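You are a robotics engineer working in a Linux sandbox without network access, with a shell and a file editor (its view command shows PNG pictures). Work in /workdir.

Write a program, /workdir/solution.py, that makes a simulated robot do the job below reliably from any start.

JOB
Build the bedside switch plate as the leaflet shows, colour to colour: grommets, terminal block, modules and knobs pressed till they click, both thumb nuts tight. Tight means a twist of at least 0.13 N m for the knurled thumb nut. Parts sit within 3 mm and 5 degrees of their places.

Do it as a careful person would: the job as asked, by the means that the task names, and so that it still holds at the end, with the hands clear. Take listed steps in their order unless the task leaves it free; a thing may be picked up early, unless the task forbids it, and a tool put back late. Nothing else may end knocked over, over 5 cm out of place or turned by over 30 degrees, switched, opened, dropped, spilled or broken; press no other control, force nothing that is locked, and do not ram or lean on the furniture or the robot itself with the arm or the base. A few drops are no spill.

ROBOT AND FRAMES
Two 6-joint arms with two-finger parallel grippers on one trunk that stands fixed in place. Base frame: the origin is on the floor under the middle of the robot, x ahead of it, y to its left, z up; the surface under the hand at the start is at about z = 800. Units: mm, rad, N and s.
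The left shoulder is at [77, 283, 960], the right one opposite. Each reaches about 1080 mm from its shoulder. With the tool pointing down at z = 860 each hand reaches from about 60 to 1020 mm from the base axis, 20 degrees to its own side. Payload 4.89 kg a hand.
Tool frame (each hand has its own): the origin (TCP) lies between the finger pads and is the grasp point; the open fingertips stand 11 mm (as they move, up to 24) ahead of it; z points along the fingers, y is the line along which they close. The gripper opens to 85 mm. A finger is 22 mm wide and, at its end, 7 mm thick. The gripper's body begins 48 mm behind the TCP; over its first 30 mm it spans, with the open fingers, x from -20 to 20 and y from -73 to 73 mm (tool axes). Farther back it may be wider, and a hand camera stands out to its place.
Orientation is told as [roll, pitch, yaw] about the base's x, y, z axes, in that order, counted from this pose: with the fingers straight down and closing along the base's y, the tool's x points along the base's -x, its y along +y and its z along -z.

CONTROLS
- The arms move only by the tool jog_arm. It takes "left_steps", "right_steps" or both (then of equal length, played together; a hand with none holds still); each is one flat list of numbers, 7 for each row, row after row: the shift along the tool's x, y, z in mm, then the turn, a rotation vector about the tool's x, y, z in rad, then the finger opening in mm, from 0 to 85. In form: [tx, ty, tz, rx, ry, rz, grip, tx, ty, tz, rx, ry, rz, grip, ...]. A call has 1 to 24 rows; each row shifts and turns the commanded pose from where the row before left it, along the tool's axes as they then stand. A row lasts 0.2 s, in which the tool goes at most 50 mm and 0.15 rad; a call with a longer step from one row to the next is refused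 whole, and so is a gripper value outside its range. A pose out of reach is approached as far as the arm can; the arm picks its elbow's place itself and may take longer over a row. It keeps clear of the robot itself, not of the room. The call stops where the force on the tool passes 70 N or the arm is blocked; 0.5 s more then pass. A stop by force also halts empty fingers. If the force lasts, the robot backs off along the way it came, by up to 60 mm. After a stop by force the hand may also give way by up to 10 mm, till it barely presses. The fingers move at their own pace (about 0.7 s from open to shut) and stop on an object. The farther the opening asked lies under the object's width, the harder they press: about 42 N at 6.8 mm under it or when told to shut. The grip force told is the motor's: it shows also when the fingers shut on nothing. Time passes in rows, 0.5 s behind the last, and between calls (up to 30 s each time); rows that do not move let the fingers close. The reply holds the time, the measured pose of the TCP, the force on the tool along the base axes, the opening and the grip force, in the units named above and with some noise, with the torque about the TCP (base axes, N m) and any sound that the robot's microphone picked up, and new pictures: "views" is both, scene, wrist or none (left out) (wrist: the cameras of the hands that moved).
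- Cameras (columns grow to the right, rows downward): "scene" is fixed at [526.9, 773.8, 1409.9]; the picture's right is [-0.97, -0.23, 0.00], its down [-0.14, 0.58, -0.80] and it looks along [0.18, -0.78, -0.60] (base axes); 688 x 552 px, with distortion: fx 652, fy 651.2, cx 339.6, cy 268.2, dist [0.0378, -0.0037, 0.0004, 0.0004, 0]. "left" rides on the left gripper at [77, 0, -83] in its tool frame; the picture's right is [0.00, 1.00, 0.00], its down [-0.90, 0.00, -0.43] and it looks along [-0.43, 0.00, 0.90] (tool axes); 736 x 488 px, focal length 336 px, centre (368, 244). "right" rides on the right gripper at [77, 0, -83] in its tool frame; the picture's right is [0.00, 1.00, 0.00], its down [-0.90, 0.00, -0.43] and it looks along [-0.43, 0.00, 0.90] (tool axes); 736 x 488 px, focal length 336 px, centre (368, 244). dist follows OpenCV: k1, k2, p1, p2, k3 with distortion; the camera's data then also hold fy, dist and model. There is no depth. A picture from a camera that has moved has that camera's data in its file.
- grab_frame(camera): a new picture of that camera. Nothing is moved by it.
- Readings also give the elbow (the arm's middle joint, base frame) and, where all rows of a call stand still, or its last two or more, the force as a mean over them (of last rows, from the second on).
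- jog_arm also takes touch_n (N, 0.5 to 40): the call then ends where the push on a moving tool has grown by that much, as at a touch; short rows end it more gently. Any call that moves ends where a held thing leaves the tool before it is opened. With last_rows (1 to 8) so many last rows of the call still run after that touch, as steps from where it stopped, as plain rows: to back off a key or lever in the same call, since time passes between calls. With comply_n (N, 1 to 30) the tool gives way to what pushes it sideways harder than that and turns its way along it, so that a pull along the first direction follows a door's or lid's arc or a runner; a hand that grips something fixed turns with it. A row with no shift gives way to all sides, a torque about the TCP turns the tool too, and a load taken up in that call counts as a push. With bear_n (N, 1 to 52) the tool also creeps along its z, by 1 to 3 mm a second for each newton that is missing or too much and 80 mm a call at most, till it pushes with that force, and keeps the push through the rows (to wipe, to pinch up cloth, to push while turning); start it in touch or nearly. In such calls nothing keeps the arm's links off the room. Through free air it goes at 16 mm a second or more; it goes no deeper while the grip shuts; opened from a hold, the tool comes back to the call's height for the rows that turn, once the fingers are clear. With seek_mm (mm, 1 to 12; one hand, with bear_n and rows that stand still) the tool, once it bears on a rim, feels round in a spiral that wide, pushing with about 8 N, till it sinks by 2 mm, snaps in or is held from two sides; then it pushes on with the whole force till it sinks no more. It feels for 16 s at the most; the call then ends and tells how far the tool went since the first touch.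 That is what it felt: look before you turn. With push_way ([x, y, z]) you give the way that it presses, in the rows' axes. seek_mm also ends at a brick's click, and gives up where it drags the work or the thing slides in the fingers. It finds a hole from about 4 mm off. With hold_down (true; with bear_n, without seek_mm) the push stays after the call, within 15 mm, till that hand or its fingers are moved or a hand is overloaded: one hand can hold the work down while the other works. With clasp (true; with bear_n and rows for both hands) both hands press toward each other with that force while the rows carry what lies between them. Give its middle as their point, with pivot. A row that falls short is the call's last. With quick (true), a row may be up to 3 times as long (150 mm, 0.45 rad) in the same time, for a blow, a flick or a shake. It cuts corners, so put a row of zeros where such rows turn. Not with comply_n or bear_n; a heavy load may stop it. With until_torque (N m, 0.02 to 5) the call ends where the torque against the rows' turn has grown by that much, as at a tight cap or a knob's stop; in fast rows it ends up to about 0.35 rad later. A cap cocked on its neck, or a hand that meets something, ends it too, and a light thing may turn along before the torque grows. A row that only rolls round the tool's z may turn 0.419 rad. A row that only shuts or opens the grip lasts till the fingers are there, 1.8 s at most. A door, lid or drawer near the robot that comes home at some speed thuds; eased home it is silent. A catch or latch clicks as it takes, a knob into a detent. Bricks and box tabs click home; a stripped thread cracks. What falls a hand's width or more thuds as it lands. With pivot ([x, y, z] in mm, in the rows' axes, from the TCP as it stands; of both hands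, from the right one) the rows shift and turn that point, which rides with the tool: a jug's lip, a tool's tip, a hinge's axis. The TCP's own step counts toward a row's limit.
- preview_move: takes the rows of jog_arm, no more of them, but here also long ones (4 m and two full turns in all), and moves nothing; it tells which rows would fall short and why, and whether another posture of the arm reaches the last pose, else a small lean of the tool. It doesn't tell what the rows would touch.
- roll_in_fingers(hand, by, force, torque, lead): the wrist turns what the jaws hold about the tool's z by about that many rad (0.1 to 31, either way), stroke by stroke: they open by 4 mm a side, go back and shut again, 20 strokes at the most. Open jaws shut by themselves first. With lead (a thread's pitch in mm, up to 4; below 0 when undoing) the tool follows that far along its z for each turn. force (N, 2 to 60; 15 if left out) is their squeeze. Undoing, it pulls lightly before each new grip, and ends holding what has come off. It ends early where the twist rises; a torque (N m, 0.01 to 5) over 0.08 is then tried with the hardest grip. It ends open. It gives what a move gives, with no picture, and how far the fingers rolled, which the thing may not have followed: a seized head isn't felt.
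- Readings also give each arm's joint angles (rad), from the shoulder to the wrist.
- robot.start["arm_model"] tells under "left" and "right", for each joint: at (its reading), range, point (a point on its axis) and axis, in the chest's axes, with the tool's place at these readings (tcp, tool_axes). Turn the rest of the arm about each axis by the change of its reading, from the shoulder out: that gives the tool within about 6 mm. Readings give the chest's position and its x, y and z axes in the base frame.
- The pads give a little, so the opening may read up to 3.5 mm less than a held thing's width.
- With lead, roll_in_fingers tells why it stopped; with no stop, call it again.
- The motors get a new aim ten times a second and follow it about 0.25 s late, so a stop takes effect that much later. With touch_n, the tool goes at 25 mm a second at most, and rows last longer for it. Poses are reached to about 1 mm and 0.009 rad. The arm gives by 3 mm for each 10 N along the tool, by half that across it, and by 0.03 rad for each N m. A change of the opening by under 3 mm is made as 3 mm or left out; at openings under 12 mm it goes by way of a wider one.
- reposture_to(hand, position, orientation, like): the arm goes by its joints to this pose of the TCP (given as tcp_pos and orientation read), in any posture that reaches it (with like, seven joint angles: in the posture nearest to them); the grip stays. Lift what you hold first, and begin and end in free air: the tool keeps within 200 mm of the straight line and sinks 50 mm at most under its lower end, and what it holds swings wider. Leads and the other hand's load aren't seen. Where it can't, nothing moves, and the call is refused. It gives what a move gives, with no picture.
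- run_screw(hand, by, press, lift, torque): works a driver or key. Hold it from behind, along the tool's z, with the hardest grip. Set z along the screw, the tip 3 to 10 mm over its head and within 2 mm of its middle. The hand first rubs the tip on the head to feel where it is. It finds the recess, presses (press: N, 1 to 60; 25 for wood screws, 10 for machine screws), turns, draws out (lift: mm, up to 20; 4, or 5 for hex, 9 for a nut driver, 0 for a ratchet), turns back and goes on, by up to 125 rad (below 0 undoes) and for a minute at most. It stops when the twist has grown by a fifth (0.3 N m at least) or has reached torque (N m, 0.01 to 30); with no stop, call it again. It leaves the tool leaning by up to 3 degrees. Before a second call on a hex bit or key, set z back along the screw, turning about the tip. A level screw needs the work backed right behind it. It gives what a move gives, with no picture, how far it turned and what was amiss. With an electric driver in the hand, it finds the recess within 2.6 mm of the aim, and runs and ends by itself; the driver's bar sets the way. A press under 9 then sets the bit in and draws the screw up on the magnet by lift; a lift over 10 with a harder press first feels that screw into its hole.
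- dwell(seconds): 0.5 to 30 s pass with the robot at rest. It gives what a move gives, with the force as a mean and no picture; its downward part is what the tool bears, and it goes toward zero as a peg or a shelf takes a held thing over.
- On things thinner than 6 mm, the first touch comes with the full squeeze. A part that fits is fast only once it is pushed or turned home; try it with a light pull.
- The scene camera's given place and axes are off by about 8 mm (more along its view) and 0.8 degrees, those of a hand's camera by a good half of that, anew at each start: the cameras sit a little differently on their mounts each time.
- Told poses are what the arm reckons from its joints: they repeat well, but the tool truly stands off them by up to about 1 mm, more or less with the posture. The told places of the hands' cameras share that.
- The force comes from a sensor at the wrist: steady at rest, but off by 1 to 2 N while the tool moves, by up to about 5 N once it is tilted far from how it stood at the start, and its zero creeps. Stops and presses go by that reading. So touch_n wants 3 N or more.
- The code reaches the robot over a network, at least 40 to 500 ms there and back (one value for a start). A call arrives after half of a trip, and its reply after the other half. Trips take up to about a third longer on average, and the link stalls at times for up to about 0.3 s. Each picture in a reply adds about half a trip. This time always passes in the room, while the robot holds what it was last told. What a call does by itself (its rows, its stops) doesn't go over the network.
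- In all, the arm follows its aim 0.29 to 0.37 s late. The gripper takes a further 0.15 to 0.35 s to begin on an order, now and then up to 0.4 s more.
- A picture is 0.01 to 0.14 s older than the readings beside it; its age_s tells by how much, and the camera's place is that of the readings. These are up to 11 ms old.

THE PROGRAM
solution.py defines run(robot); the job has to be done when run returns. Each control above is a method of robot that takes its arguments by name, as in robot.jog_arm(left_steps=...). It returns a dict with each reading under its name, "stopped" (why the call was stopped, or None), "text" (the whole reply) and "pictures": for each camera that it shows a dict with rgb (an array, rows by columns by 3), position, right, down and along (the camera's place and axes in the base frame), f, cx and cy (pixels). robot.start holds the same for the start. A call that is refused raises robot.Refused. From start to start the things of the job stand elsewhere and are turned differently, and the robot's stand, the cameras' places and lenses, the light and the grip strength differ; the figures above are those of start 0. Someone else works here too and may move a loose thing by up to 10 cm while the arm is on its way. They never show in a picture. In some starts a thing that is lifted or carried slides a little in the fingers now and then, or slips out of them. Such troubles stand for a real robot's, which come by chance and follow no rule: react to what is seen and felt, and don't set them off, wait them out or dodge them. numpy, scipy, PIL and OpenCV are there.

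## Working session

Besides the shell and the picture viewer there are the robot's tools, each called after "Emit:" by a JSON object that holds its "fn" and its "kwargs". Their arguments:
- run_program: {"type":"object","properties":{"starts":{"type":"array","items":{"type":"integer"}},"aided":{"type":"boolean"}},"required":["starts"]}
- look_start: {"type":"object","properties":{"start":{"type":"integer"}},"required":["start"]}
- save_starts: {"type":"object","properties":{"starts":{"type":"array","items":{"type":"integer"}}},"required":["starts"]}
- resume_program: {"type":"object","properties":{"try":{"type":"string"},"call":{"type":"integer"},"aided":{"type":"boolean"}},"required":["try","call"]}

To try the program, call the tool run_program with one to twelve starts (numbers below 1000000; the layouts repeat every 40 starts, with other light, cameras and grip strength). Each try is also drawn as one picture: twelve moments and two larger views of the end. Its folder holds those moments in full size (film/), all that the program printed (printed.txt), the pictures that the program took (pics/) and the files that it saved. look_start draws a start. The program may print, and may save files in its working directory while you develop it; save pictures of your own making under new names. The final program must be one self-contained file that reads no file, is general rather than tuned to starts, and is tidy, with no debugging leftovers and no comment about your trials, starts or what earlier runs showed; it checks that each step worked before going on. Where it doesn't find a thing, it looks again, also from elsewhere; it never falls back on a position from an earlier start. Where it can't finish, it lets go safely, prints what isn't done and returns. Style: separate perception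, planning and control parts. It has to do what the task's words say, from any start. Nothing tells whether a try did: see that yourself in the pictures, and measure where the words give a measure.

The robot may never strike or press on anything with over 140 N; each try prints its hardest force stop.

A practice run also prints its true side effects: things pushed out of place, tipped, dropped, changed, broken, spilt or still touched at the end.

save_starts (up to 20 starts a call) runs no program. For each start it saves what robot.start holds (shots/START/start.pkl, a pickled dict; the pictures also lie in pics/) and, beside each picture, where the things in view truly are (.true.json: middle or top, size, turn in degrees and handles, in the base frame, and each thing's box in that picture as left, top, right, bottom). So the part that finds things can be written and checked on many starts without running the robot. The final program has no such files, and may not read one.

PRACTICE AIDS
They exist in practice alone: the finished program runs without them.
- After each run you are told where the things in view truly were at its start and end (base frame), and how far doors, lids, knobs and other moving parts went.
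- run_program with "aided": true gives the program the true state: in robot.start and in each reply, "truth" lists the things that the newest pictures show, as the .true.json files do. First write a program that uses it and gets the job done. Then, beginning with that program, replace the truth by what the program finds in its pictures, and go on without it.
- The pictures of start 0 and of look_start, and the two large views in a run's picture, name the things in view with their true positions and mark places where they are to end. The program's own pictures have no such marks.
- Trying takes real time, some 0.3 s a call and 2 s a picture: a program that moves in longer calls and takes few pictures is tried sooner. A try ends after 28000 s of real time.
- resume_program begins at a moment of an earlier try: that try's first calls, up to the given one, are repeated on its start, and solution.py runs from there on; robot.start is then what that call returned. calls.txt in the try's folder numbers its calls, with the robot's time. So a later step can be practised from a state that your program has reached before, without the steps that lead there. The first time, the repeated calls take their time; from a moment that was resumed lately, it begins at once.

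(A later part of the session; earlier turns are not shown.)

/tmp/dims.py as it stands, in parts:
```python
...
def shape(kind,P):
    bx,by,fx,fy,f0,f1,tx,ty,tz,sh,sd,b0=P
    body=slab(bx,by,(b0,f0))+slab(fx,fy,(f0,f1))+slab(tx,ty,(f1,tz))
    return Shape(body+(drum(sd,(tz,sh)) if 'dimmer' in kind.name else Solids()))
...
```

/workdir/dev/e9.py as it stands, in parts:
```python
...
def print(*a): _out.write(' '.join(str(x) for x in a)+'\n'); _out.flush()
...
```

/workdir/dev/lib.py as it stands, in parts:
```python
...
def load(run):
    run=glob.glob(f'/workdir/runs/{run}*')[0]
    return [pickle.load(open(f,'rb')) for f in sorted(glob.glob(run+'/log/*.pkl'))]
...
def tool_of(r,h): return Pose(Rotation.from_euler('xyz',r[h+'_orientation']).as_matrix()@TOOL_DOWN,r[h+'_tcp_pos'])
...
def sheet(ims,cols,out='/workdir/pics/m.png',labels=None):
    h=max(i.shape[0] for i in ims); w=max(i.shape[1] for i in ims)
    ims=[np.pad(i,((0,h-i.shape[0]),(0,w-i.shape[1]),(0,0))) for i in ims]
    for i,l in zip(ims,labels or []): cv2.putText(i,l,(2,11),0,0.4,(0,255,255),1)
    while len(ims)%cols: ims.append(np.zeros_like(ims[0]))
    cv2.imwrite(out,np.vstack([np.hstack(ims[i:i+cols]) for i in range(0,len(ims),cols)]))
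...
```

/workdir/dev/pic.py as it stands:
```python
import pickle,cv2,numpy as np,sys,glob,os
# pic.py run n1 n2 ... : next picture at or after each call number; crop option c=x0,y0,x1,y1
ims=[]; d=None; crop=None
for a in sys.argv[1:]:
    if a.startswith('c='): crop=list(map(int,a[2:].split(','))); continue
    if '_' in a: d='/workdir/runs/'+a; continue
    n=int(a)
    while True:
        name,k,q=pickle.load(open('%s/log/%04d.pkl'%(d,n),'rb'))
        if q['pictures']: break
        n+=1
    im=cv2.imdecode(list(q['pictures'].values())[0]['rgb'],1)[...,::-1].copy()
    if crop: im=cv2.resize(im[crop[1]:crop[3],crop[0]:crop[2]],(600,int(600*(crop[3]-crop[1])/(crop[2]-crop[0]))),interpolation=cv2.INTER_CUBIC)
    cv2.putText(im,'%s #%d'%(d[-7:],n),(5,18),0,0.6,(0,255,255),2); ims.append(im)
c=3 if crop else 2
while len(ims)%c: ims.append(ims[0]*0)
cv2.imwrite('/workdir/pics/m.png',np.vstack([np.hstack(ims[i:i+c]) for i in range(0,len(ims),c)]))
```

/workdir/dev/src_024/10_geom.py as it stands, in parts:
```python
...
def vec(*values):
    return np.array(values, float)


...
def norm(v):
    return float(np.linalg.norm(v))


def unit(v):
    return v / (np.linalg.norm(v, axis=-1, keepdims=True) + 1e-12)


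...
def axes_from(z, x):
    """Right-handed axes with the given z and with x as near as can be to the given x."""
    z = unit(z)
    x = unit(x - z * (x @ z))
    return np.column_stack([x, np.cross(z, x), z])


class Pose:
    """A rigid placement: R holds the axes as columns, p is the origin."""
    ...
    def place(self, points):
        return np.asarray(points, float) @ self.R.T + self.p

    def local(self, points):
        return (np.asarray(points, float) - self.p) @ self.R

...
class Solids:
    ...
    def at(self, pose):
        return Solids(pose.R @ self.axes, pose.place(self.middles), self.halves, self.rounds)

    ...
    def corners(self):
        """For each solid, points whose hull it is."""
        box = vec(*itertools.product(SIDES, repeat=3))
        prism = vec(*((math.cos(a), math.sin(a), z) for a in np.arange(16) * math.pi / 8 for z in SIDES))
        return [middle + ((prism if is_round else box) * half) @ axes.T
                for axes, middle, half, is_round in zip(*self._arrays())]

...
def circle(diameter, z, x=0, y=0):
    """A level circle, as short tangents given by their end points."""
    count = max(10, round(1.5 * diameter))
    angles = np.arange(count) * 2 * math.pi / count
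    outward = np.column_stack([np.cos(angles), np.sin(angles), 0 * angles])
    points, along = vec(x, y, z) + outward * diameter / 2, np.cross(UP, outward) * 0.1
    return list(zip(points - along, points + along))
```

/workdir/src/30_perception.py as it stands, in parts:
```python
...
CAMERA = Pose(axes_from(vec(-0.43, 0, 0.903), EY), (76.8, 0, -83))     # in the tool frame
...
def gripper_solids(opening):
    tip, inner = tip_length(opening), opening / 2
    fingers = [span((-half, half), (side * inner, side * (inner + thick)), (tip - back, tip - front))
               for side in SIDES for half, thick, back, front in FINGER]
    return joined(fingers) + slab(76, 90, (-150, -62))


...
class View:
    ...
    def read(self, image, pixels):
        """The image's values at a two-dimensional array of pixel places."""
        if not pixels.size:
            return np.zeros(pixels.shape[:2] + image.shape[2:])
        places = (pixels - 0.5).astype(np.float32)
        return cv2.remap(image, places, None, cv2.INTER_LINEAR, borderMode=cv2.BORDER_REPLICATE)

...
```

```bash
cd /workdir; grep -n "STEP" runs/029_start90/out.txt; awk '/STEP red dimmer/{f=1} f' runs/029_start90/out.txt | head -90 | cut -c1-220
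```

```text
117: 211.8 #89  STEP grommet True
350: 500.4 #238 STEP grommet True
404: 553.3 #269 STEP terminal block True
460: 606.0 #299 STEP grid frame True
565: 740.9 #363 STEP rocker switch True
643: 820.1 #409 STEP red dimmer True
987:1188.8 #591 STEP blue dimmer False
 820.1 #409 STEP red dimmer True
 820.1 #409 FIT_PART blue dimmer [  0. -14.  18.]
 820.1 #409   LOCATE blue dimmer [  0. -14.  18.] 0.66
 820.1 #409     plan => Carry(right blue dimmer lean 0 w 34/50 -> [802. -61. 824.] lean 0  grip [  0.  -13.3  21. ]) (0.5s)
 825.1 #410     . L 18  [379.6, 480.8, 1128.1] w 37.6   
 825.1 #410     INSPECT blue dimmer    [ 816. -206.  824.] sc 1.02 e 0.54 f 0.88 tilt  90 ( 90) d [ 0.5 -1.7  0.5] 
 829.1 #411       . R 14  [821.2, -203.6, 904.7] w 85.1   
 833.5 #413       . R 15  [818.8, -211.3, 905.2] w 85.1   
 833.5 #414       update => None (1.3s)
 833.5 #414           blue dimmer    [ 817. -204.  824.] sc 1.10 e 0.61 f 0.91 tilt  90 ( 90) d [0.7 0.1 0.3] 
 833.5 #414     inspect => blue dimmer    [ 817. -204.  824.] sc 1.10 e 0.61 f 0.91 tilt  90 ( 90) d [0.7 0.1 0.3]  
 833.5 #414   locate => blue dimmer    [ 817. -204.  824.] sc 1.10 e 0.61 f 0.91 tilt  90 ( 90) d [0.7 0.1 0.3]  
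 833.5 #414   plan => Carry(right blue dimmer lean 0 w 34/50 -> [802. -61. 824.] lean 0  grip [  0.  -13.3  21.1]) (0.5s)
 833.5 #414   PICK_UP Carry(right blue dimmer lean 0 w 34/50 -> [802. -61. 824.] lean 0  grip [  0.  -13.3  21.1])
 839.8 #415     . R 16  [816.3, -204.6, 884.3] w 50.4   
 840.9 #416     . R 1  [816.0, -204.3, 873.1] w 50.4   
 840.9 #417     track => (P[ 799.7 -216.8  824.1] r[-82.9  40.4 -40.8], 0.68) (0.0s)
 843.6 #418     . R 7 {'touch_n': 6} [815.7, -204.5, 839.6] w 50.4   
 844.6 #419     . R 1 {'touch_n': 6} [815.8, -204.7, 837.5] w 50.4   
 846.9 #420     . R 1  [815.8, -204.7, 837.6] w 33.9   
 848.1 #421     . R 2 {'touch_n': 12} [814.7, -204.4, 845.4] w 33.9   
 848.1 #421   PUT_DOWN Carry(right blue dimmer lean 0 w 34/50 -> [802. -61. 824.] lean 0  grip [  0.  -13.6  21. ])
 849.4 #422     . R 2  [815.9, -204.2, 889.9] w 33.9   
 851.9 #423     . R 8  [801.5, -40.8, 890.0] w 33.9   
 853.0 #424     . R 1  [800.7, -40.7, 882.9] w 33.9   
 855.4 #425     . R 8 {'touch_n': 4.5} [801.3, -41.3, 846.7] w 33.9   
 857.5 #426     . R 9 {'touch_n': 4} [801.0, -41.3, 837.7] w 33.9   | stopped in row 7 (right hand): the force on the tool changed by as much as was asked; the commanded pose now lies on the row's line, as far along as t
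 857.5 #426     LET_GO 50.00
 858.9 #427       . R 1  [801.0, -41.3, 837.7] w 49.6   
 860.4 #428       . R 3  [800.8, -42.2, 884.0] w 49.6   
 860.4 #428   LOCATE blue dimmer [  0. -14.  18.] 0.66
 860.4 #428     plan => Carry(left blue dimmer lean 45 w 34/50 -> [802. -40. 812.] lean 45  grip [  0.  -14.4  29.7]) (0.2s)
 865.1 #429     . R 18  [378.5, -479.6, 1128.9] w 49.6   
 865.1 #429     INSPECT blue dimmer    [802. -40. 824.] sc 1.00 e 1.00 f 1.00 tilt  90 ( 90) d [-14.3 163.6   0.3] BAD
 869.7 #430       . L 18  [804.0, -45.9, 904.8] w 85.1   
 874.1 #432       . L 15  [806.7, -37.4, 905.0] w 85.1   
 874.1 #433       update => None (1.4s)
 874.1 #433           blue dimmer    [802. -41. 825.] sc 1.05 e 0.56 f 0.91 tilt  90 ( 90) d [ 0.8 -0.2  1.3] 
 874.1 #433     inspect => blue dimmer    [802. -41. 825.] sc 1.05 e 0.56 f 0.91 tilt  90 ( 90) d [ 0.8 -0.2  1.3]  
 874.1 #433   locate => blue dimmer    [802. -41. 825.] sc 1.05 e 0.56 f 0.91 tilt  90 ( 90) d [ 0.8 -0.2  1.3]  
 874.1 #433   plan => Carry(left blue dimmer lean 45 w 34/50 -> [802. -40. 812.] lean 45  grip [  0.  -14.3  29.7]) (0.2s)
 874.1 #433   PICK_UP Carry(left blue dimmer lean 45 w 34/50 -> [802. -40. 812.] lean 45  grip [  0.  -14.3  29.7])
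 880.1 #434     . L 16  [801.8, -32.9, 894.1] w 49.9   
 881.2 #435     . L 1  [801.9, -33.1, 875.5] w 49.9   
 881.2 #436     track => (P[802.2 -62.4 825.2] r[-89.9  -0.1   0. ], 0.56) (0.0s)
 883.3 #437     . L 7 {'touch_n': 6} [802.2, -31.9, 862.9] w 49.9   | stopped in row 4 (left hand): the force on the tool changed by as much as was asked; the commanded pose now lies on the row's line, as far along as th
 883.3 #437   TROUBLE in pick_up : a finger came down on something
 883.3 #437   RECOVER
 883.3 #437     LET_GO 50.00
 884.3 #438       . L 1  [802.2, -31.9, 863.1] w 49.9   
 885.6 #439       . L 2  [802.3, -31.7, 888.5] w 49.9   
 885.6 #439   LOCATE blue dimmer [  0. -14.  18.] 0.66
 885.6 #439     plan => Carry(left blue dimmer lean 45 w 34/50 -> [802. -40. 812.] lean 45  grip [  0.  -14.3  29.7]) (0.2s)
 885.6 #439     INSPECT blue dimmer    [802. -41. 825.] sc 1.05 e 0.56 f 0.91 tilt  90 ( 90) d [1.2 0.2 1.3] 
 888.5 #440       . L 9  [802.2, -33.6, 906.5] w 85.1   
 892.8 #442       . L 15  [807.7, -40.9, 905.9] w 85.1   
 892.8 #443       update => None (1.4s)
 892.8 #443           blue dimmer    [802. -41. 825.] sc 1.14 e 0.63 f 0.94 tilt  90 ( 90) d [ 1.1 -0.1  0.9] 
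 892.8 #443     inspect => blue dimmer    [802. -41. 825.] sc 1.14 e 0.63 f 0.94 tilt  90 ( 90) d [ 1.1 -0.1  0.9]  
 892.8 #443   locate => blue dimmer    [802. -41. 825.] sc 1.14 e 0.63 f 0.94 tilt  90 ( 90) d [ 1.1 -0.1  0.9]  
 892.8 #443   plan => Carry(left blue dimmer lean 45 w 34/50 -> [802. -40. 812.] lean 45  grip [  0.  -17.2  29. ]) (0.2s)
 892.8 #443   PICK_UP Carry(left blue dimmer lean 45 w 34/50 -> [802. -40. 812.] lean 45  grip [  0.  -17.2  29. ])
 900.0 #444     . L 21  [802.1, -33.5, 893.5] w 49.9   
 901.0 #445     . L 1  [802.1, -33.4, 877.6] w 49.9   
 901.0 #446     track => (P[802.3 -62.5 824.9] r[-89.9  -0.3   0.3], 0.60) (0.0s)
 903.4 #447     . L 7 {'touch_n': 6} [802.0, -34.0, 860.4] w 49.9   | stopped in row 6 (left hand): the force on the tool changed by as much as was asked; the commanded pose now lies on the row's line, as far along as th
 903.4 #447   TROUBLE in pick_up : a finger came down on something
 903.4 #447   RECOVER
 903.4 #447     LET_GO 50.00
 904.4 #448       . L 1  [802.2, -34.0, 860.6] w 49.9   
 905.7 #449       . L 2  [802.2, -33.7, 885.6] w 49.9   
 905.7 #449   LOCATE blue dimmer [  0. -14.  18.] 0.66
 905.7 #449     plan => Carry(left blue dimmer lean 45 w 34/50 -> [802. -40. 812.] lean 45  grip [  0.  -17.2  29. ]) (0.2s)
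 905.7 #449     INSPECT blue dimmer    [802. -41. 825.] sc 1.14 e 0.63 f 0.94 tilt  90 ( 90) d [1.1 0.1 0.9] 
 907.5 #450       . L 1  [802.3, -34.1, 893.7] w 85.1   
 910.2 #451       . L 9  [802.4, -34.4, 905.8] w 85.1   
 914.5 #453       . L 15  [808.2, -40.0, 905.6] w 85.1   
 914.5 #454       update => None (1.5s)
 914.5 #454           blue dimmer    [802. -41. 825.] sc 1.12 e 0.62 f 0.94 tilt  90 ( 90) d [ 0.7 -0.3  1. ] 
 914.5 #454     inspect => blue dimmer    [802. -41. 825.] sc 1.12 e 0.62 f 0.94 tilt  90 ( 90) d [ 0.7 -0.3  1. ]  
 914.5 #454   locate => blue dimmer    [802. -41. 825.] sc 1.12 e 0.62 f 0.94 tilt  90 ( 90) d [ 0.7 -0.3  1. ]  
 914.5 #454   plan => Carry(left blue dimmer lean 45 w 34/50 -> [802. -40. 812.] lean 45  grip [ 0.  17.2 29. ]) (0.2s)
 914.5 #454   PICK_UP Carry(left blue dimmer lean 45 w 34/50 -> [802. -40. 812.] lean 45  grip [ 0.  17.2 29. ])
 922.1 #455     . L 21  [801.5, -33.4, 893.1] w 49.9   
 923.1 #456     . L 1  [801.6, -33.5, 877.7] w 49.9   
 923.1 #457     track => (P[802.1 -62.5 825. ] r[   0.1 -127.  -127.3], 0.57) (0.0s)
 925.5 #458     . L 7 {'touch_n': 6} [801.5, -33.4, 860.4] w 49.9   | stopped in row 6 (left hand): the force on the tool changed by as much as was asked; the commanded pose now lies on the row's line, as far along as th
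 925.5 #458   TROUBLE in pick_up : a finger came down on something
 925.5 #458   RECOVER
 925.5 #458     LET_GO 50.00
```

View /workdir/runs/029_start97/film.png

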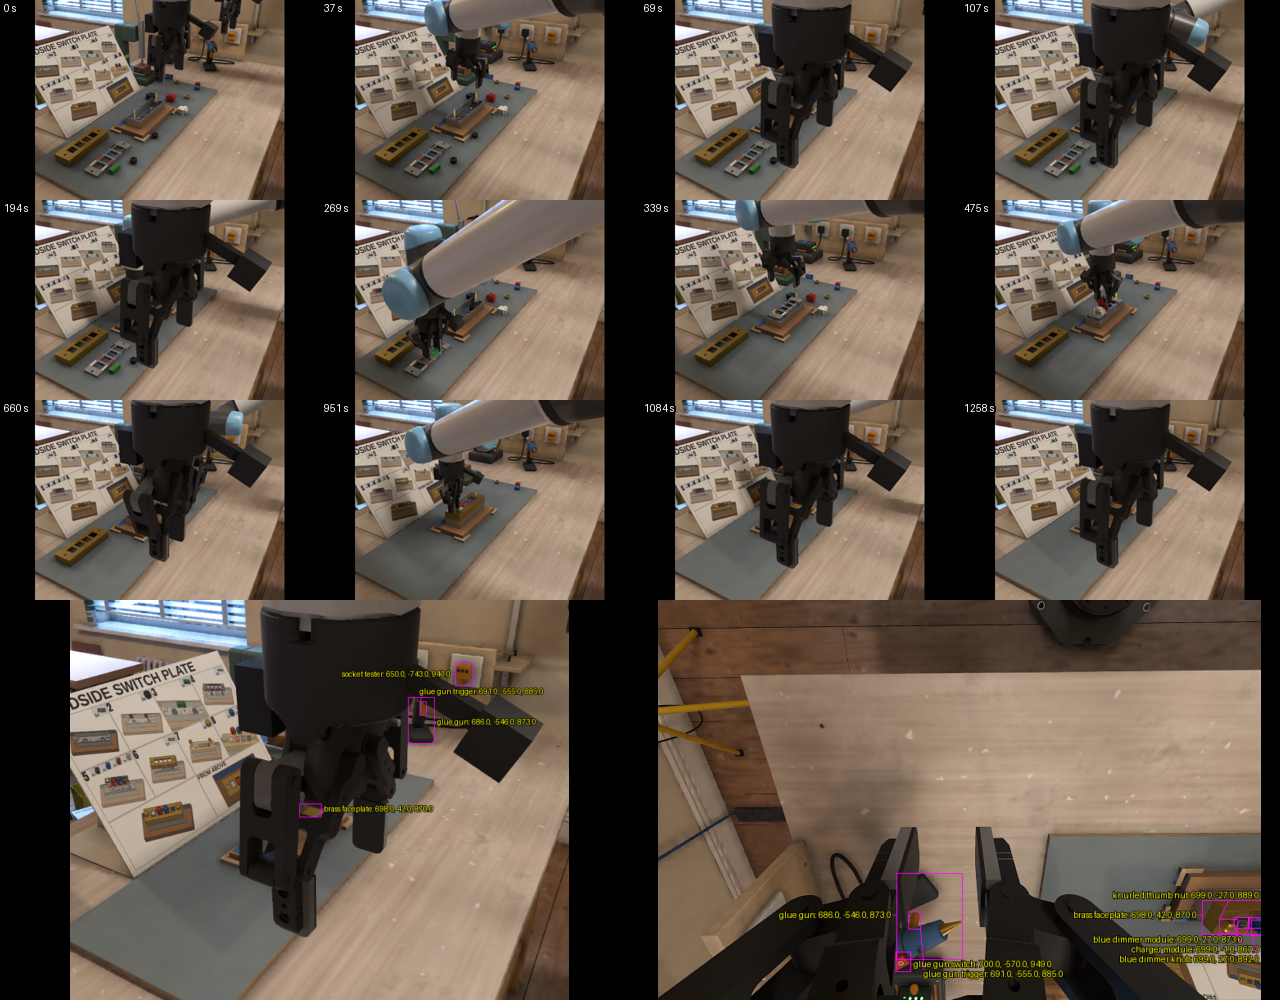

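```bash
cd /workdir; export OMP_NUM_THREADS=1; grep -A14 "FIT_PART red knob" runs/029_start97/out.txt | tail -1 | cut -c1-100; grep -B6 "STEP red knob" runs/029_start97/out.txt | cut -c1-170; awk '/STEP red dimmer/{f=1} f' runs/029_start90/out.txt | grep -E "PICK_UP|touch_n': 6.*stopped" | cut -c1-150; cat > /tmp/q.py <<'EOF'
exec(open('/workdir/dev/lib.py').read())
for n in (435,437,445,447,458):
    name,k,r=pickle.load(open('/workdir/runs/029_start90/log/%04d.pkl'%n,'rb'))
    t=tool_of(r,'left'); print(n,t.p,t.R.T.round(2).tolist(),r['left_wrist_force'],r['left_torque'],r['left_elbow'],r['left_joint angles'], str(r['stopped'])[-200:])
EOF
python3 /tmp/q.py; python3 dev/pic.py 029_start90 436 446
```

```text
1187.2 #480     track => (P[ 667.5 -338.7  800.8] r[-0.  -0.  25.2], 0.78) (0.0s)
1210.7 #494     LET_GO 26.00
1212.1 #495       . R 1  [697.5, 56.5, 905.8] w 26.3   
1213.2 #496       . R 1  [696.8, 55.7, 911.7] w 26.3   
1214.2 #497       . R 1  [696.8, 55.9, 929.4] w 26.3   
1214.2 #497   insert => True 
1214.2 #497 fit_part => True 
1214.2 #497 STEP red knob True
 833.5 #414   PICK_UP Carry(right blue dimmer lean 0 w 34/50 -> [802. -61. 824.] lean 0  grip [  0.  -13.3  21.1])
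 874.1 #433   PICK_UP Carry(left blue dimmer lean 45 w 34/50 -> [802. -40. 812.] lean 45  grip [  0.  -14.3  29.7])
 883.3 #437     . L 7 {'touch_n': 6} [802.2, -31.9, 862.9] w 49.9   | stopped in row 4 (left hand): the force on the tool changed by as much as was as
 892.8 #443   PICK_UP Carry(left blue dimmer lean 45 w 34/50 -> [802. -40. 812.] lean 45  grip [  0.  -17.2  29. ])
 903.4 #447     . L 7 {'touch_n': 6} [802.0, -34.0, 860.4] w 49.9   | stopped in row 6 (left hand): the force on the tool changed by as much as was as
 914.5 #454   PICK_UP Carry(left blue dimmer lean 45 w 34/50 -> [802. -40. 812.] lean 45  grip [ 0.  17.2 29. ])
 925.5 #458     . L 7 {'touch_n': 6} [801.5, -33.4, 860.4] w 49.9   | stopped in row 6 (left hand): the force on the tool changed by as much as was as
 936.6 #465   PICK_UP Carry(left blue dimmer lean 45 w 34/50 -> [802. -40. 812.] lean 45  grip [  0.  -14.3  29.7])
 947.1 #469     . L 7 {'touch_n': 6} [802.1, -32.7, 861.8] w 49.9   | stopped in row 5 (left hand): the force on the tool changed by as much as was as
 958.3 #476   PICK_UP Carry(left blue dimmer lean 45 w 34/50 -> [802. -40. 812.] lean 45  grip [  0.  -14.3  29.7])
 968.8 #480     . L 7 {'touch_n': 6} [801.6, -31.9, 862.1] w 49.9   | stopped in row 5 (left hand): the force on the tool changed by as much as was as
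 978.5 #486   PICK_UP Carry(left blue dimmer lean 45 w 34/50 -> [802. -40. 812.] lean 45  grip [ 0.  17.2 29. ])
 989.3 #490     . L 7 {'touch_n': 6} [802.0, -33.6, 860.7] w 49.9   | stopped in row 6 (left hand): the force on the tool changed by as much as was as
1000.6 #497   PICK_UP Carry(left blue dimmer lean 45 w 34/50 -> [802. -40. 812.] lean 45  grip [  0.  -14.3  29.8])
1011.3 #501     . L 7 {'touch_n': 6} [801.8, -32.9, 860.7] w 49.9   | stopped in row 5 (left hand): the force on the tool changed by as much as was as
1022.4 #508   PICK_UP Carry(left blue dimmer lean 45 w 34/50 -> [802. -40. 812.] lean 45  grip [  0.  -17.2  29. ])
1033.1 #512     . L 7 {'touch_n': 6} [801.9, -33.3, 861.2] w 49.9   | stopped in row 6 (left hand): the force on the tool changed by as much as was as
1044.3 #519   PICK_UP Carry(left blue dimmer lean 45 w 34/50 -> [802. -40. 812.] lean 45  grip [  0.  -17.2  29. ])
1054.9 #523     . L 7 {'touch_n': 6} [802.0, -32.8, 861.9] w 49.9   | stopped in row 5 (left hand): the force on the tool changed by as much as was as
1066.1 #530   PICK_UP Carry(left blue dimmer lean 45 w 34/50 -> [802. -40. 812.] lean 45  grip [ 0.  14.3 29.7])
1076.8 #534     . L 7 {'touch_n': 6} [802.0, -33.3, 860.2] w 49.9   | stopped in row 5 (left hand): the force on the tool changed by as much as was as
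1088.0 #541   PICK_UP Carry(left blue dimmer lean 45 w 34/50 -> [802. -40. 812.] lean 45  grip [  0.  -17.2  29. ])
1098.7 #545     . L 7 {'touch_n': 6} [802.0, -33.6, 860.8] w 49.9   | stopped in row 5 (left hand): the force on the tool changed by as much as was as
1109.9 #552   PICK_UP Carry(left blue dimmer lean 45 w 34/50 -> [802. -40. 812.] lean 45  grip [  0.  -17.2  29. ])
1120.7 #556     . L 7 {'touch_n': 6} [802.3, -33.7, 860.7] w 49.9   | stopped in row 6 (left hand): the force on the tool changed by as much as was as
1131.9 #563   PICK_UP Carry(left blue dimmer lean 45 w 34/50 -> [802. -40. 812.] lean 45  grip [ 0.  14.4 29.7])
1142.6 #567     . L 7 {'touch_n': 6} [802.1, -32.9, 861.6] w 49.9   | stopped in row 5 (left hand): the force on the tool changed by as much as was as
1154.0 #574   PICK_UP Carry(left blue dimmer lean 45 w 34/50 -> [802. -40. 812.] lean 45  grip [ 0.  17.2 29. ])
1164.6 #578     . L 7 {'touch_n': 6} [802.1, -33.2, 861.5] w 49.9   | stopped in row 5 (left hand): the force on the tool changed by as much as was as
1175.8 #585   PICK_UP Carry(left blue dimmer lean 45 w 34/50 -> [802. -40. 812.] lean 45  grip [  0.  -14.3  29.8])
1186.5 #589     . L 7 {'touch_n': 6} [801.8, -33.2, 860.5] w 49.9 F [ 0.6 -2.4  0.7]  | stopped in row 5 (left hand): the force on the tool changed by
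435 [801.9 -33.1 875.5] [[0.02, -0.7, 0.71], [-1.0, -0.02, 0.0], [0.01, -0.71, -0.7]] [0.2, -0.2, -0.2] [0.02, 0.12, -0.03] [391.0, 348.1, 1216.9] [0.194, 0.923, 0.0, 1.157, 2.286, 0.805, 1.869] None
437 [802.2 -31.9 862.9] [[0.01, -0.71, 0.71], [-1.0, -0.01, 0.0], [0.01, -0.71, -0.71]] [0.3, -0.4, -0.8] [0.02, 0.13, -0.03] [396.1, 348.2, 1211.1] [0.192, 0.941, 0.0, 1.154, 2.292, 0.805, 1.855] stopped in row 4 (left hand): the force on the tool changed by as much as was asked; the commanded pose now lies on the row's line, as far along as the tool got
445 [802.1 -33.4 877.6] [[0.0, -0.71, 0.71], [-1.0, -0.01, -0.0], [0.01, -0.71, -0.71]] [0.2, -0.3, -0.9] [-0.01, 0.13, -0.02] [391.0, 348.1, 1216.0] [0.194, 0.923, 0.0, 1.148, 2.271, 0.805, 1.852] None
447 [802.  -34.  860.4] [[0.0, -0.71, 0.7], [-1.0, -0.01, -0.0], [0.01, -0.7, -0.71]] [0.6, -0.2, -0.6] [-0.01, 0.16, -0.1] [395.9, 345.9, 1209.1] [0.195, 0.944, 0.0, 1.154, 2.299, 0.81, 1.855] stopped in row 6 (left hand): the force on the tool changed by as much as was asked; the commanded pose now lies on the row's line, as far along as the tool got
458 [801.5 -33.4 860.4] [[0.01, -0.71, 0.7], [-1.0, -0.01, 0.0], [0.0, -0.7, -0.71]] [0.9, -0.5, -0.5] [0.04, 0.19, -0.12] [396.0, 346.0, 1209.0] [0.195, 0.944, 0.0, 1.15, 2.288, 0.81, 1.855] stopped in row 6 (left hand): the force on the tool changed by as much as was asked; the commanded pose now lies on the row's line, as far along as the tool got
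```

View /workdir/runs/029_start90/film.png

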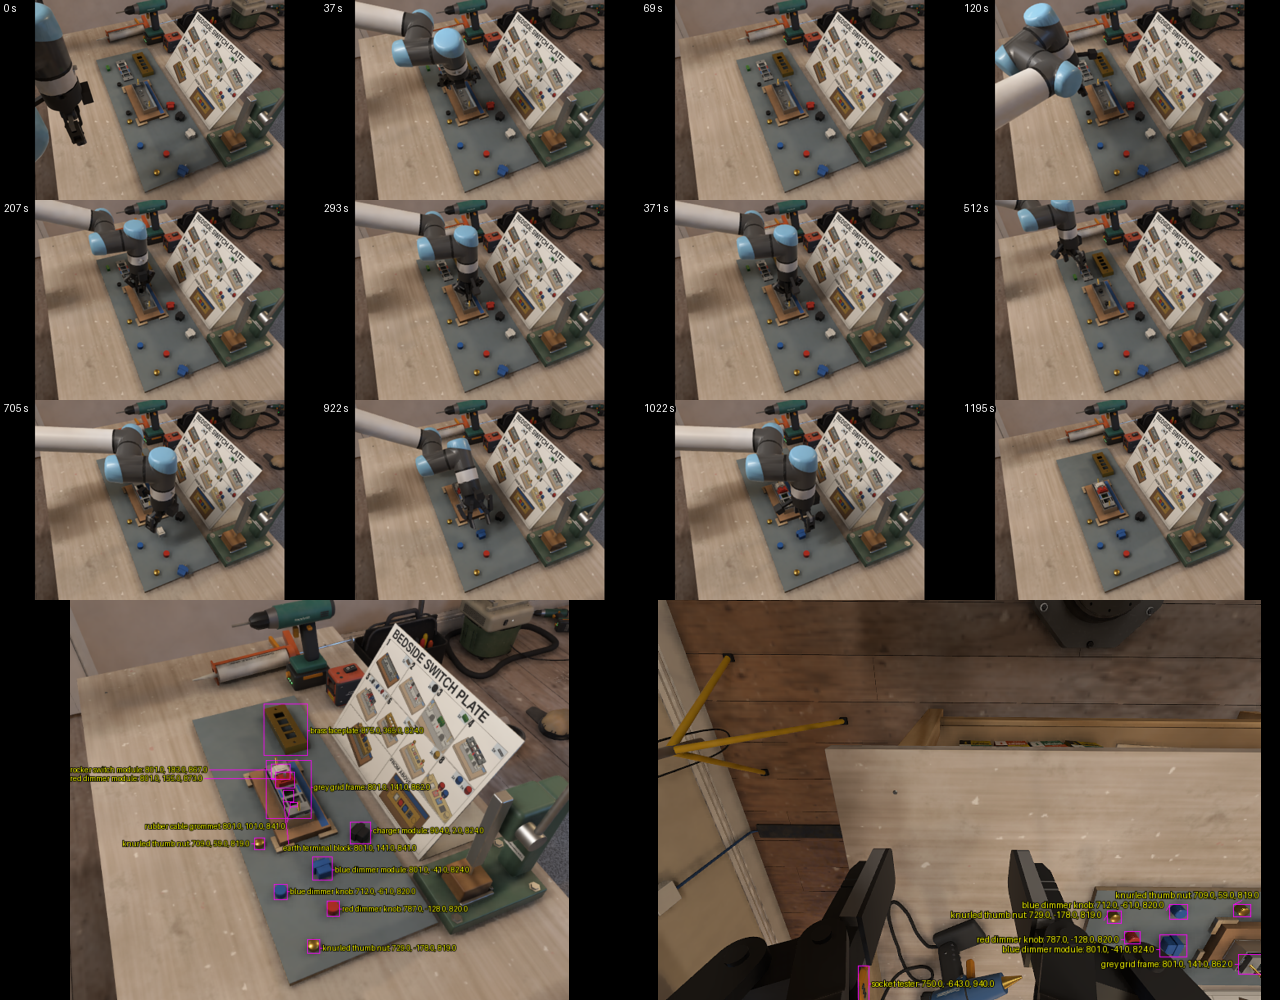

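```bash
cd /workdir; export OMP_NUM_THREADS=1; ls runs/029_start97/film runs/029_start90/film; cat dev/hand.py | head -40; cat > /tmp/q.py <<'EOF'
exec(open('/workdir/dev/lib.py').read())
L=pickle.load(open('/workdir/runs/029_start97/log/0000.pkl','rb'))[2]
p=L['pictures']['scene']; print({k:v for k,v in p.items() if k!='rgb'})
EOF
python3 /tmp/q.py
```

```text
runs/029_start90/film:
00_0s.png
01_37s.png
02_69s.png
03_120s.png
04_207s.png
05_293s.png
06_371s.png
07_512s.png
08_705s.png
09_922s.png
10_1022s.png
11_1195s.png

runs/029_start97/film:
00_0s.png
01_37s.png
02_69s.png
03_107s.png
04_194s.png
05_269s.png
06_339s.png
07_475s.png
08_660s.png
09_951s.png
10_1084s.png
11_1258s.png
exec(open('/workdir/dev/lib.py').read())
import re
A=lambda s:np.array([float(x) for x in s.replace(',',' ').split()])
for d in sorted(glob.glob('/workdir/runs/%s*'%sys.argv[1])):
    L=open(d+'/out.txt').read().split('\n'); o=''
    for j,l in enumerate(L):
        m=re.search(r'#(\d+)\s+INSERT Carry\((\w+) ([a-z ]+) lean (\d+).*lean (\d+).*grip \[([^]]*)\]',l)
        if m:
            print(o); kind=[k for k in KINDS if k.name==m[3]][0]; g=A(m[6]); o='%s #%s %-10s l%s'%(d[23:],m[1],m[3][:10],m[5]); grip=None
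        m=re.search(r'#(\d+)\s+LINE_UP.* P\[([^]]*)\] r\[([^]]*)\]',l)
        if m:
            n=int(m[1])+1; sc,V=run_views(d[14:],n,n); v=V[0]
            if grip is None:
                R=sc.box.R@turn(np.radians(A(m[3]))); grip=Pose(R.T@v.tool.R,g); first=grip
            part=in_hand(kind.shape,v.tool@grip.inverse(),v,sc.fixed()); grip=part.inverse()@v.tool
            e=part.place(kind.shape.middle*(1,1,0))-(v.tool@first.inverse()).place(kind.shape.middle*(1,1,0))
            o+=' | %4.1f %4.1f %4.1f r%2.0f e%.2f'%(*(e@v.tool.R),math.degrees(grip.angle_to(first)),support(kind.shape,part,[v],sc.fixed()))
    print(o)
{'position': array([ 253.4,  730.8, 1326.8]), 'right': array([-0.86, -0.5 ,  0.  ]), 'down': array([-0.23,  0.39, -0.89]), 'along': array([ 0.45, -0.77, -0.45]), 'f': 754.2, 'cx': 339.6, 'cy': 268.2, 'fy': 753.3, 'dist': array([ 0.04, -0.  ,  0.  ,  0.  ,  0.  ]), 'model': 'radial', 'age_s': 0.02}
```

```bash
cd /workdir; export OMP_NUM_THREADS=1; cat > dev/t31.py <<'EOF'
exec(open('/workdir/dev/lib.py').read())
import re
def frames(run):
    d=glob.glob('/workdir/runs/%s*'%run)[0]
    st=pickle.load(open(d+'/log/0000.pkl','rb'))[2]; cam=st['pictures']['scene']
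    Ls=[pickle.load(open(f,'rb'))[2] for f in sorted(glob.glob(d+'/log/*.pkl'))]
    Ls=[r for r in Ls if 'left_tcp_pos' in r]
    for f in sorted(glob.glob(d+'/film/*.png')):
        t=int(re.search(r'_(\d+)s',f)[1]); r=min(Ls,key=lambda r:abs(r['time']-t))
        yield f,cam,r
def proj(cam,P,k):
    C=Pose(axes_from(vec(*cam['along']),vec(*cam['right'])),cam['position']); l=C.local(P); x=l[:,:2]/l[:,2:]
    x=x*(1+cam['dist'][0]*(x**2).sum(1,keepdims=True)); return (x*cam['f']+(cam['cx'],cam['cy']))*k
ims=[]
for run,idx,h in eval(sys.argv[1]):
    f,cam,r=list(frames(run))[idx]; im=cv2.imread(f); k=im.shape[1]/688
    t=tool_of(r,h); c=proj(cam,t.place([(0,0,-100)]),k)[0]; rad=170*cam['f']/norm(t.p-cam['position'])*k; s=600/(2*rad)
    im=cv2.warpAffine(im,np.array([[s,0,300-s*c[0]],[0,s,300-s*c[1]]]),(600,600),flags=cv2.INTER_CUBIC); im=(255*(im/255.)**.55).astype(np.uint8)
    for cs in (gripper_solids(r[h+'_gripper_width'])+eval(sys.argv[2])).at(t).corners():
        q=(proj(cam,cs,k)-c)*s+300; cv2.polylines(im,[cv2.convexHull(q.astype(np.int32))],True,(0,255,0),1)
    q=(proj(cam,t.place([CAMERA.p-8*CAMERA.z]),k)[0]-c)*s+300; cv2.circle(im,tuple(q.astype(int)),int(36*300/170),(0,0,255),1)
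    ims.append(im); print(f,r['time'],t.R.T.round(1).tolist())
sheet(ims,3)
EOF
python3 dev/t31.py "[('029_start97',11,'left'),('029_start90',0,'right'),('029_start82',11,'left'),('029_start83',0,'right'),('029_start87',0,'left'),('029_start92',0,'right')]" "Solids()"
```

```text
/workdir/runs/029_start97/film/11_1258s.png 1258.3 [[-1.0, -0.0, 0.0], [-0.0, 1.0, -0.0], [-0.0, -0.0, -1.0]]
/workdir/runs/029_start90/film/00_0s.png 0.0 [[-1.0, 0.0, 0.0], [0.0, 1.0, 0.0], [0.0, 0.0, -1.0]]
/workdir/runs/029_start82/film/11_1269s.png 1268.5 [[-1.0, -0.0, -0.0], [-0.0, 1.0, 0.0], [-0.0, 0.0, -1.0]]
/workdir/runs/029_start83/film/00_0s.png 0.0 [[-1.0, -0.0, 0.0], [-0.0, 1.0, -0.0], [-0.0, -0.0, -1.0]]
/workdir/runs/029_start87/film/00_0s.png 0.0 [[-1.0, 0.0, -0.0], [-0.0, 1.0, 0.0], [0.0, 0.0, -1.0]]
/workdir/runs/029_start92/film/00_0s.png 0.0 [[-1.0, 0.0, 0.0], [0.0, 1.0, 0.0], [0.0, 0.0, -1.0]]
```

View /workdir/pics/m.png

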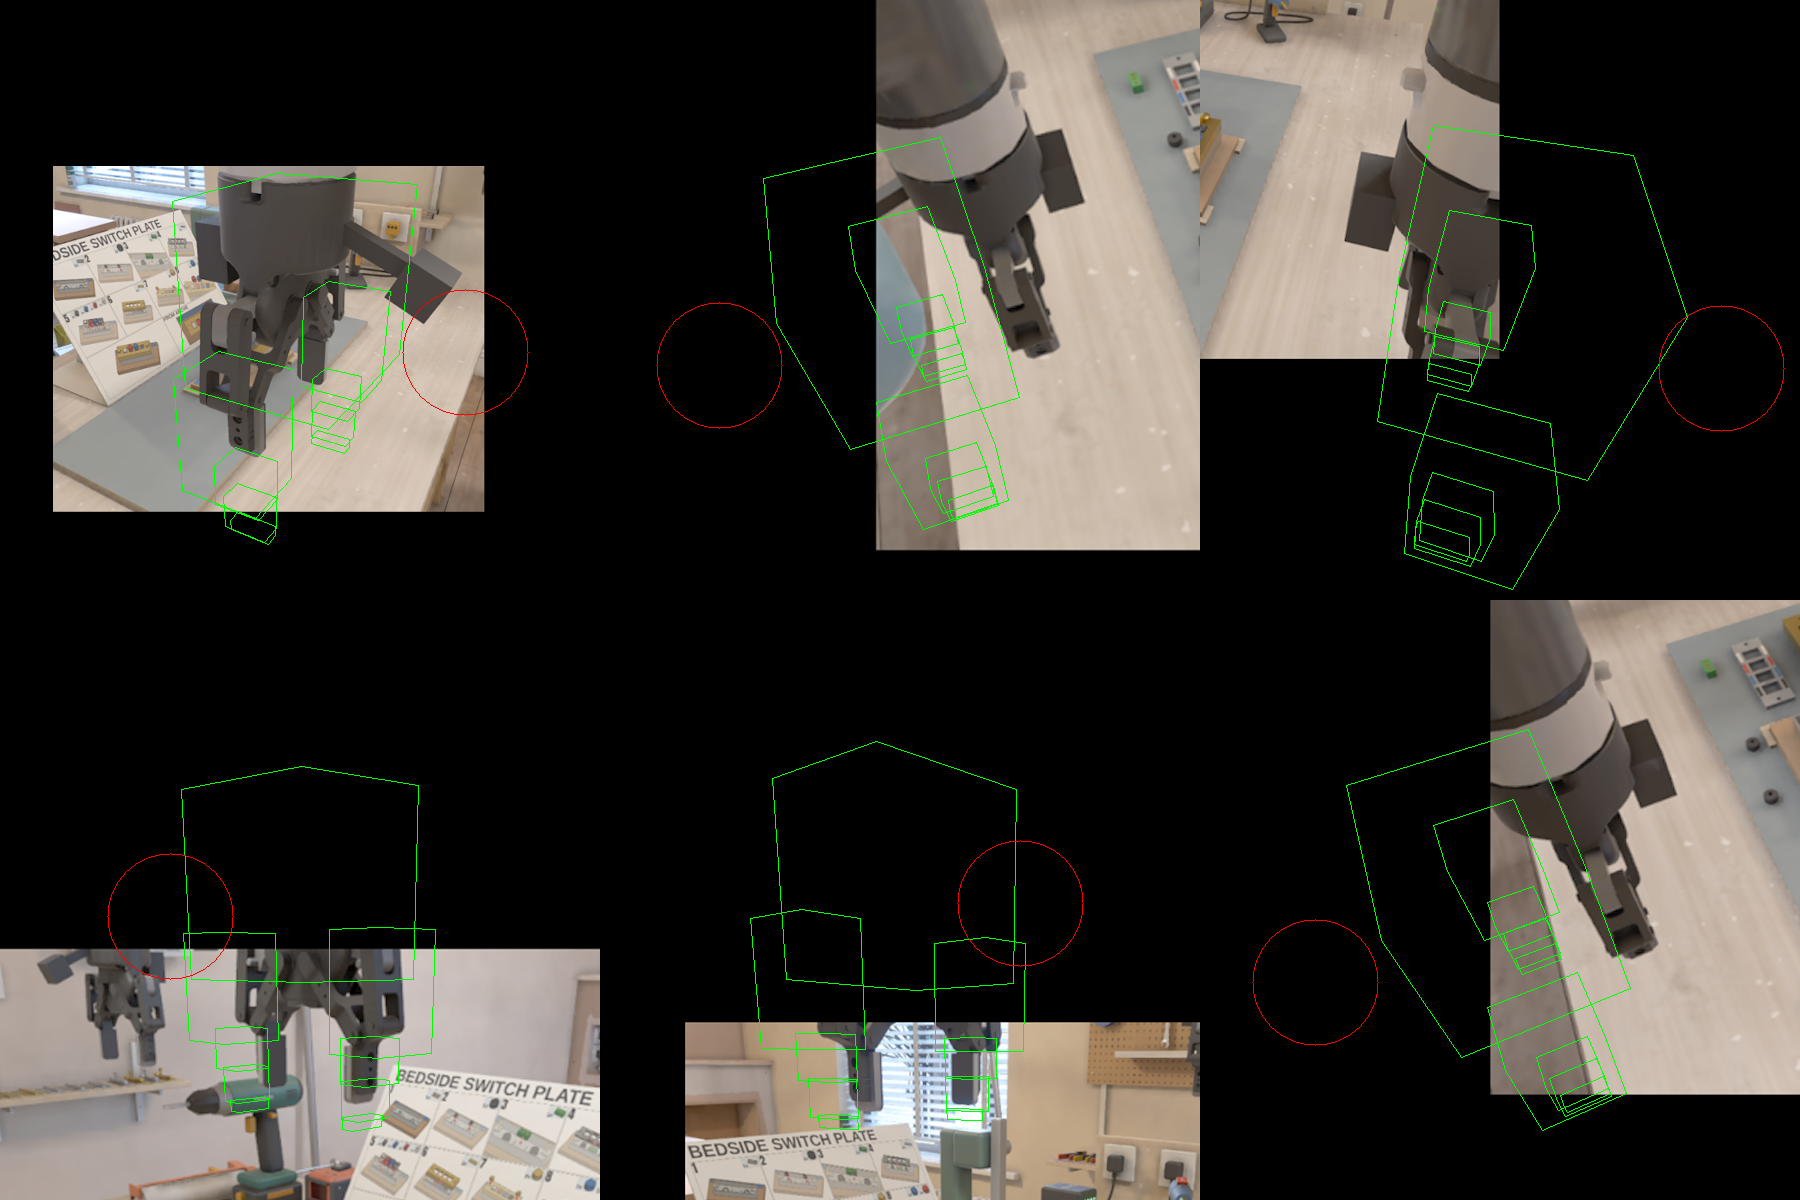

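```bash
cd /workdir; export OMP_NUM_THREADS=1; cat > dev/t32.py <<'EOF'
exec(open('/workdir/dev/lib.py').read())
def proj(cam,P):
    C=Pose(axes_from(vec(*cam['along']),vec(*cam['right'])),cam['position']); l=C.local(P); x=l[:,:2]/l[:,2:]
    x=x*(1+cam['dist'][0]*(x**2).sum(1,keepdims=True)); return (x*cam['f']+(cam['cx'],cam['cy']))
c=[]
for f in glob.glob('/workdir/shots/*/start.pkl'):
    st=pickle.load(open(f,'rb')); cam=st['pictures']['scene']
    for h in ('left','right'):
        t=tool_of(st,h); q=proj(cam,t.place([(-50,0,-130),(-50,0,-60),(0,0,0),(60,0,-100)])); d=norm(t.p-cam['position'])
        side=abs(unit(cam['position']-t.place(vec(0,0,-100)))@t.R[:,0])
        if (q>5).all() and (q<(683,547)).all(): c.append((d*(0.5+side),f,h))
ims=[]
for _,f,h in sorted(c)[:6]:
    st=pickle.load(open(f,'rb')); cam=st['pictures']['scene']; im=np.array(cam['rgb'])[...,::-1].copy()
    t=tool_of(st,h); c=proj(cam,t.place([(0,0,-70)]))[0]; rad=110*cam['f']/norm(t.p-cam['position']); s=600/(2*rad)
    im=cv2.warpAffine(im,np.array([[s,0,300-s*c[0]],[0,s,300-s*c[1]]]),(600,600),flags=cv2.INTER_CUBIC); im=(255*(im/255.)**.55).astype(np.uint8)
    for cs in eval(sys.argv[1]).at(t).corners():
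        q=(proj(cam,cs)-c)*s+300; cv2.polylines(im,[cv2.convexHull(q.astype(np.int32))],True,(0,255,0),1)
    ims.append(im)
sheet(ims,3)
EOF
python3 dev/t32.py "(slab(22,100,(5,11))+drum(75,(-135,-85))+span((-57,-37),(-15,15),(-120,-85)))"
```

```text
(no output)
```

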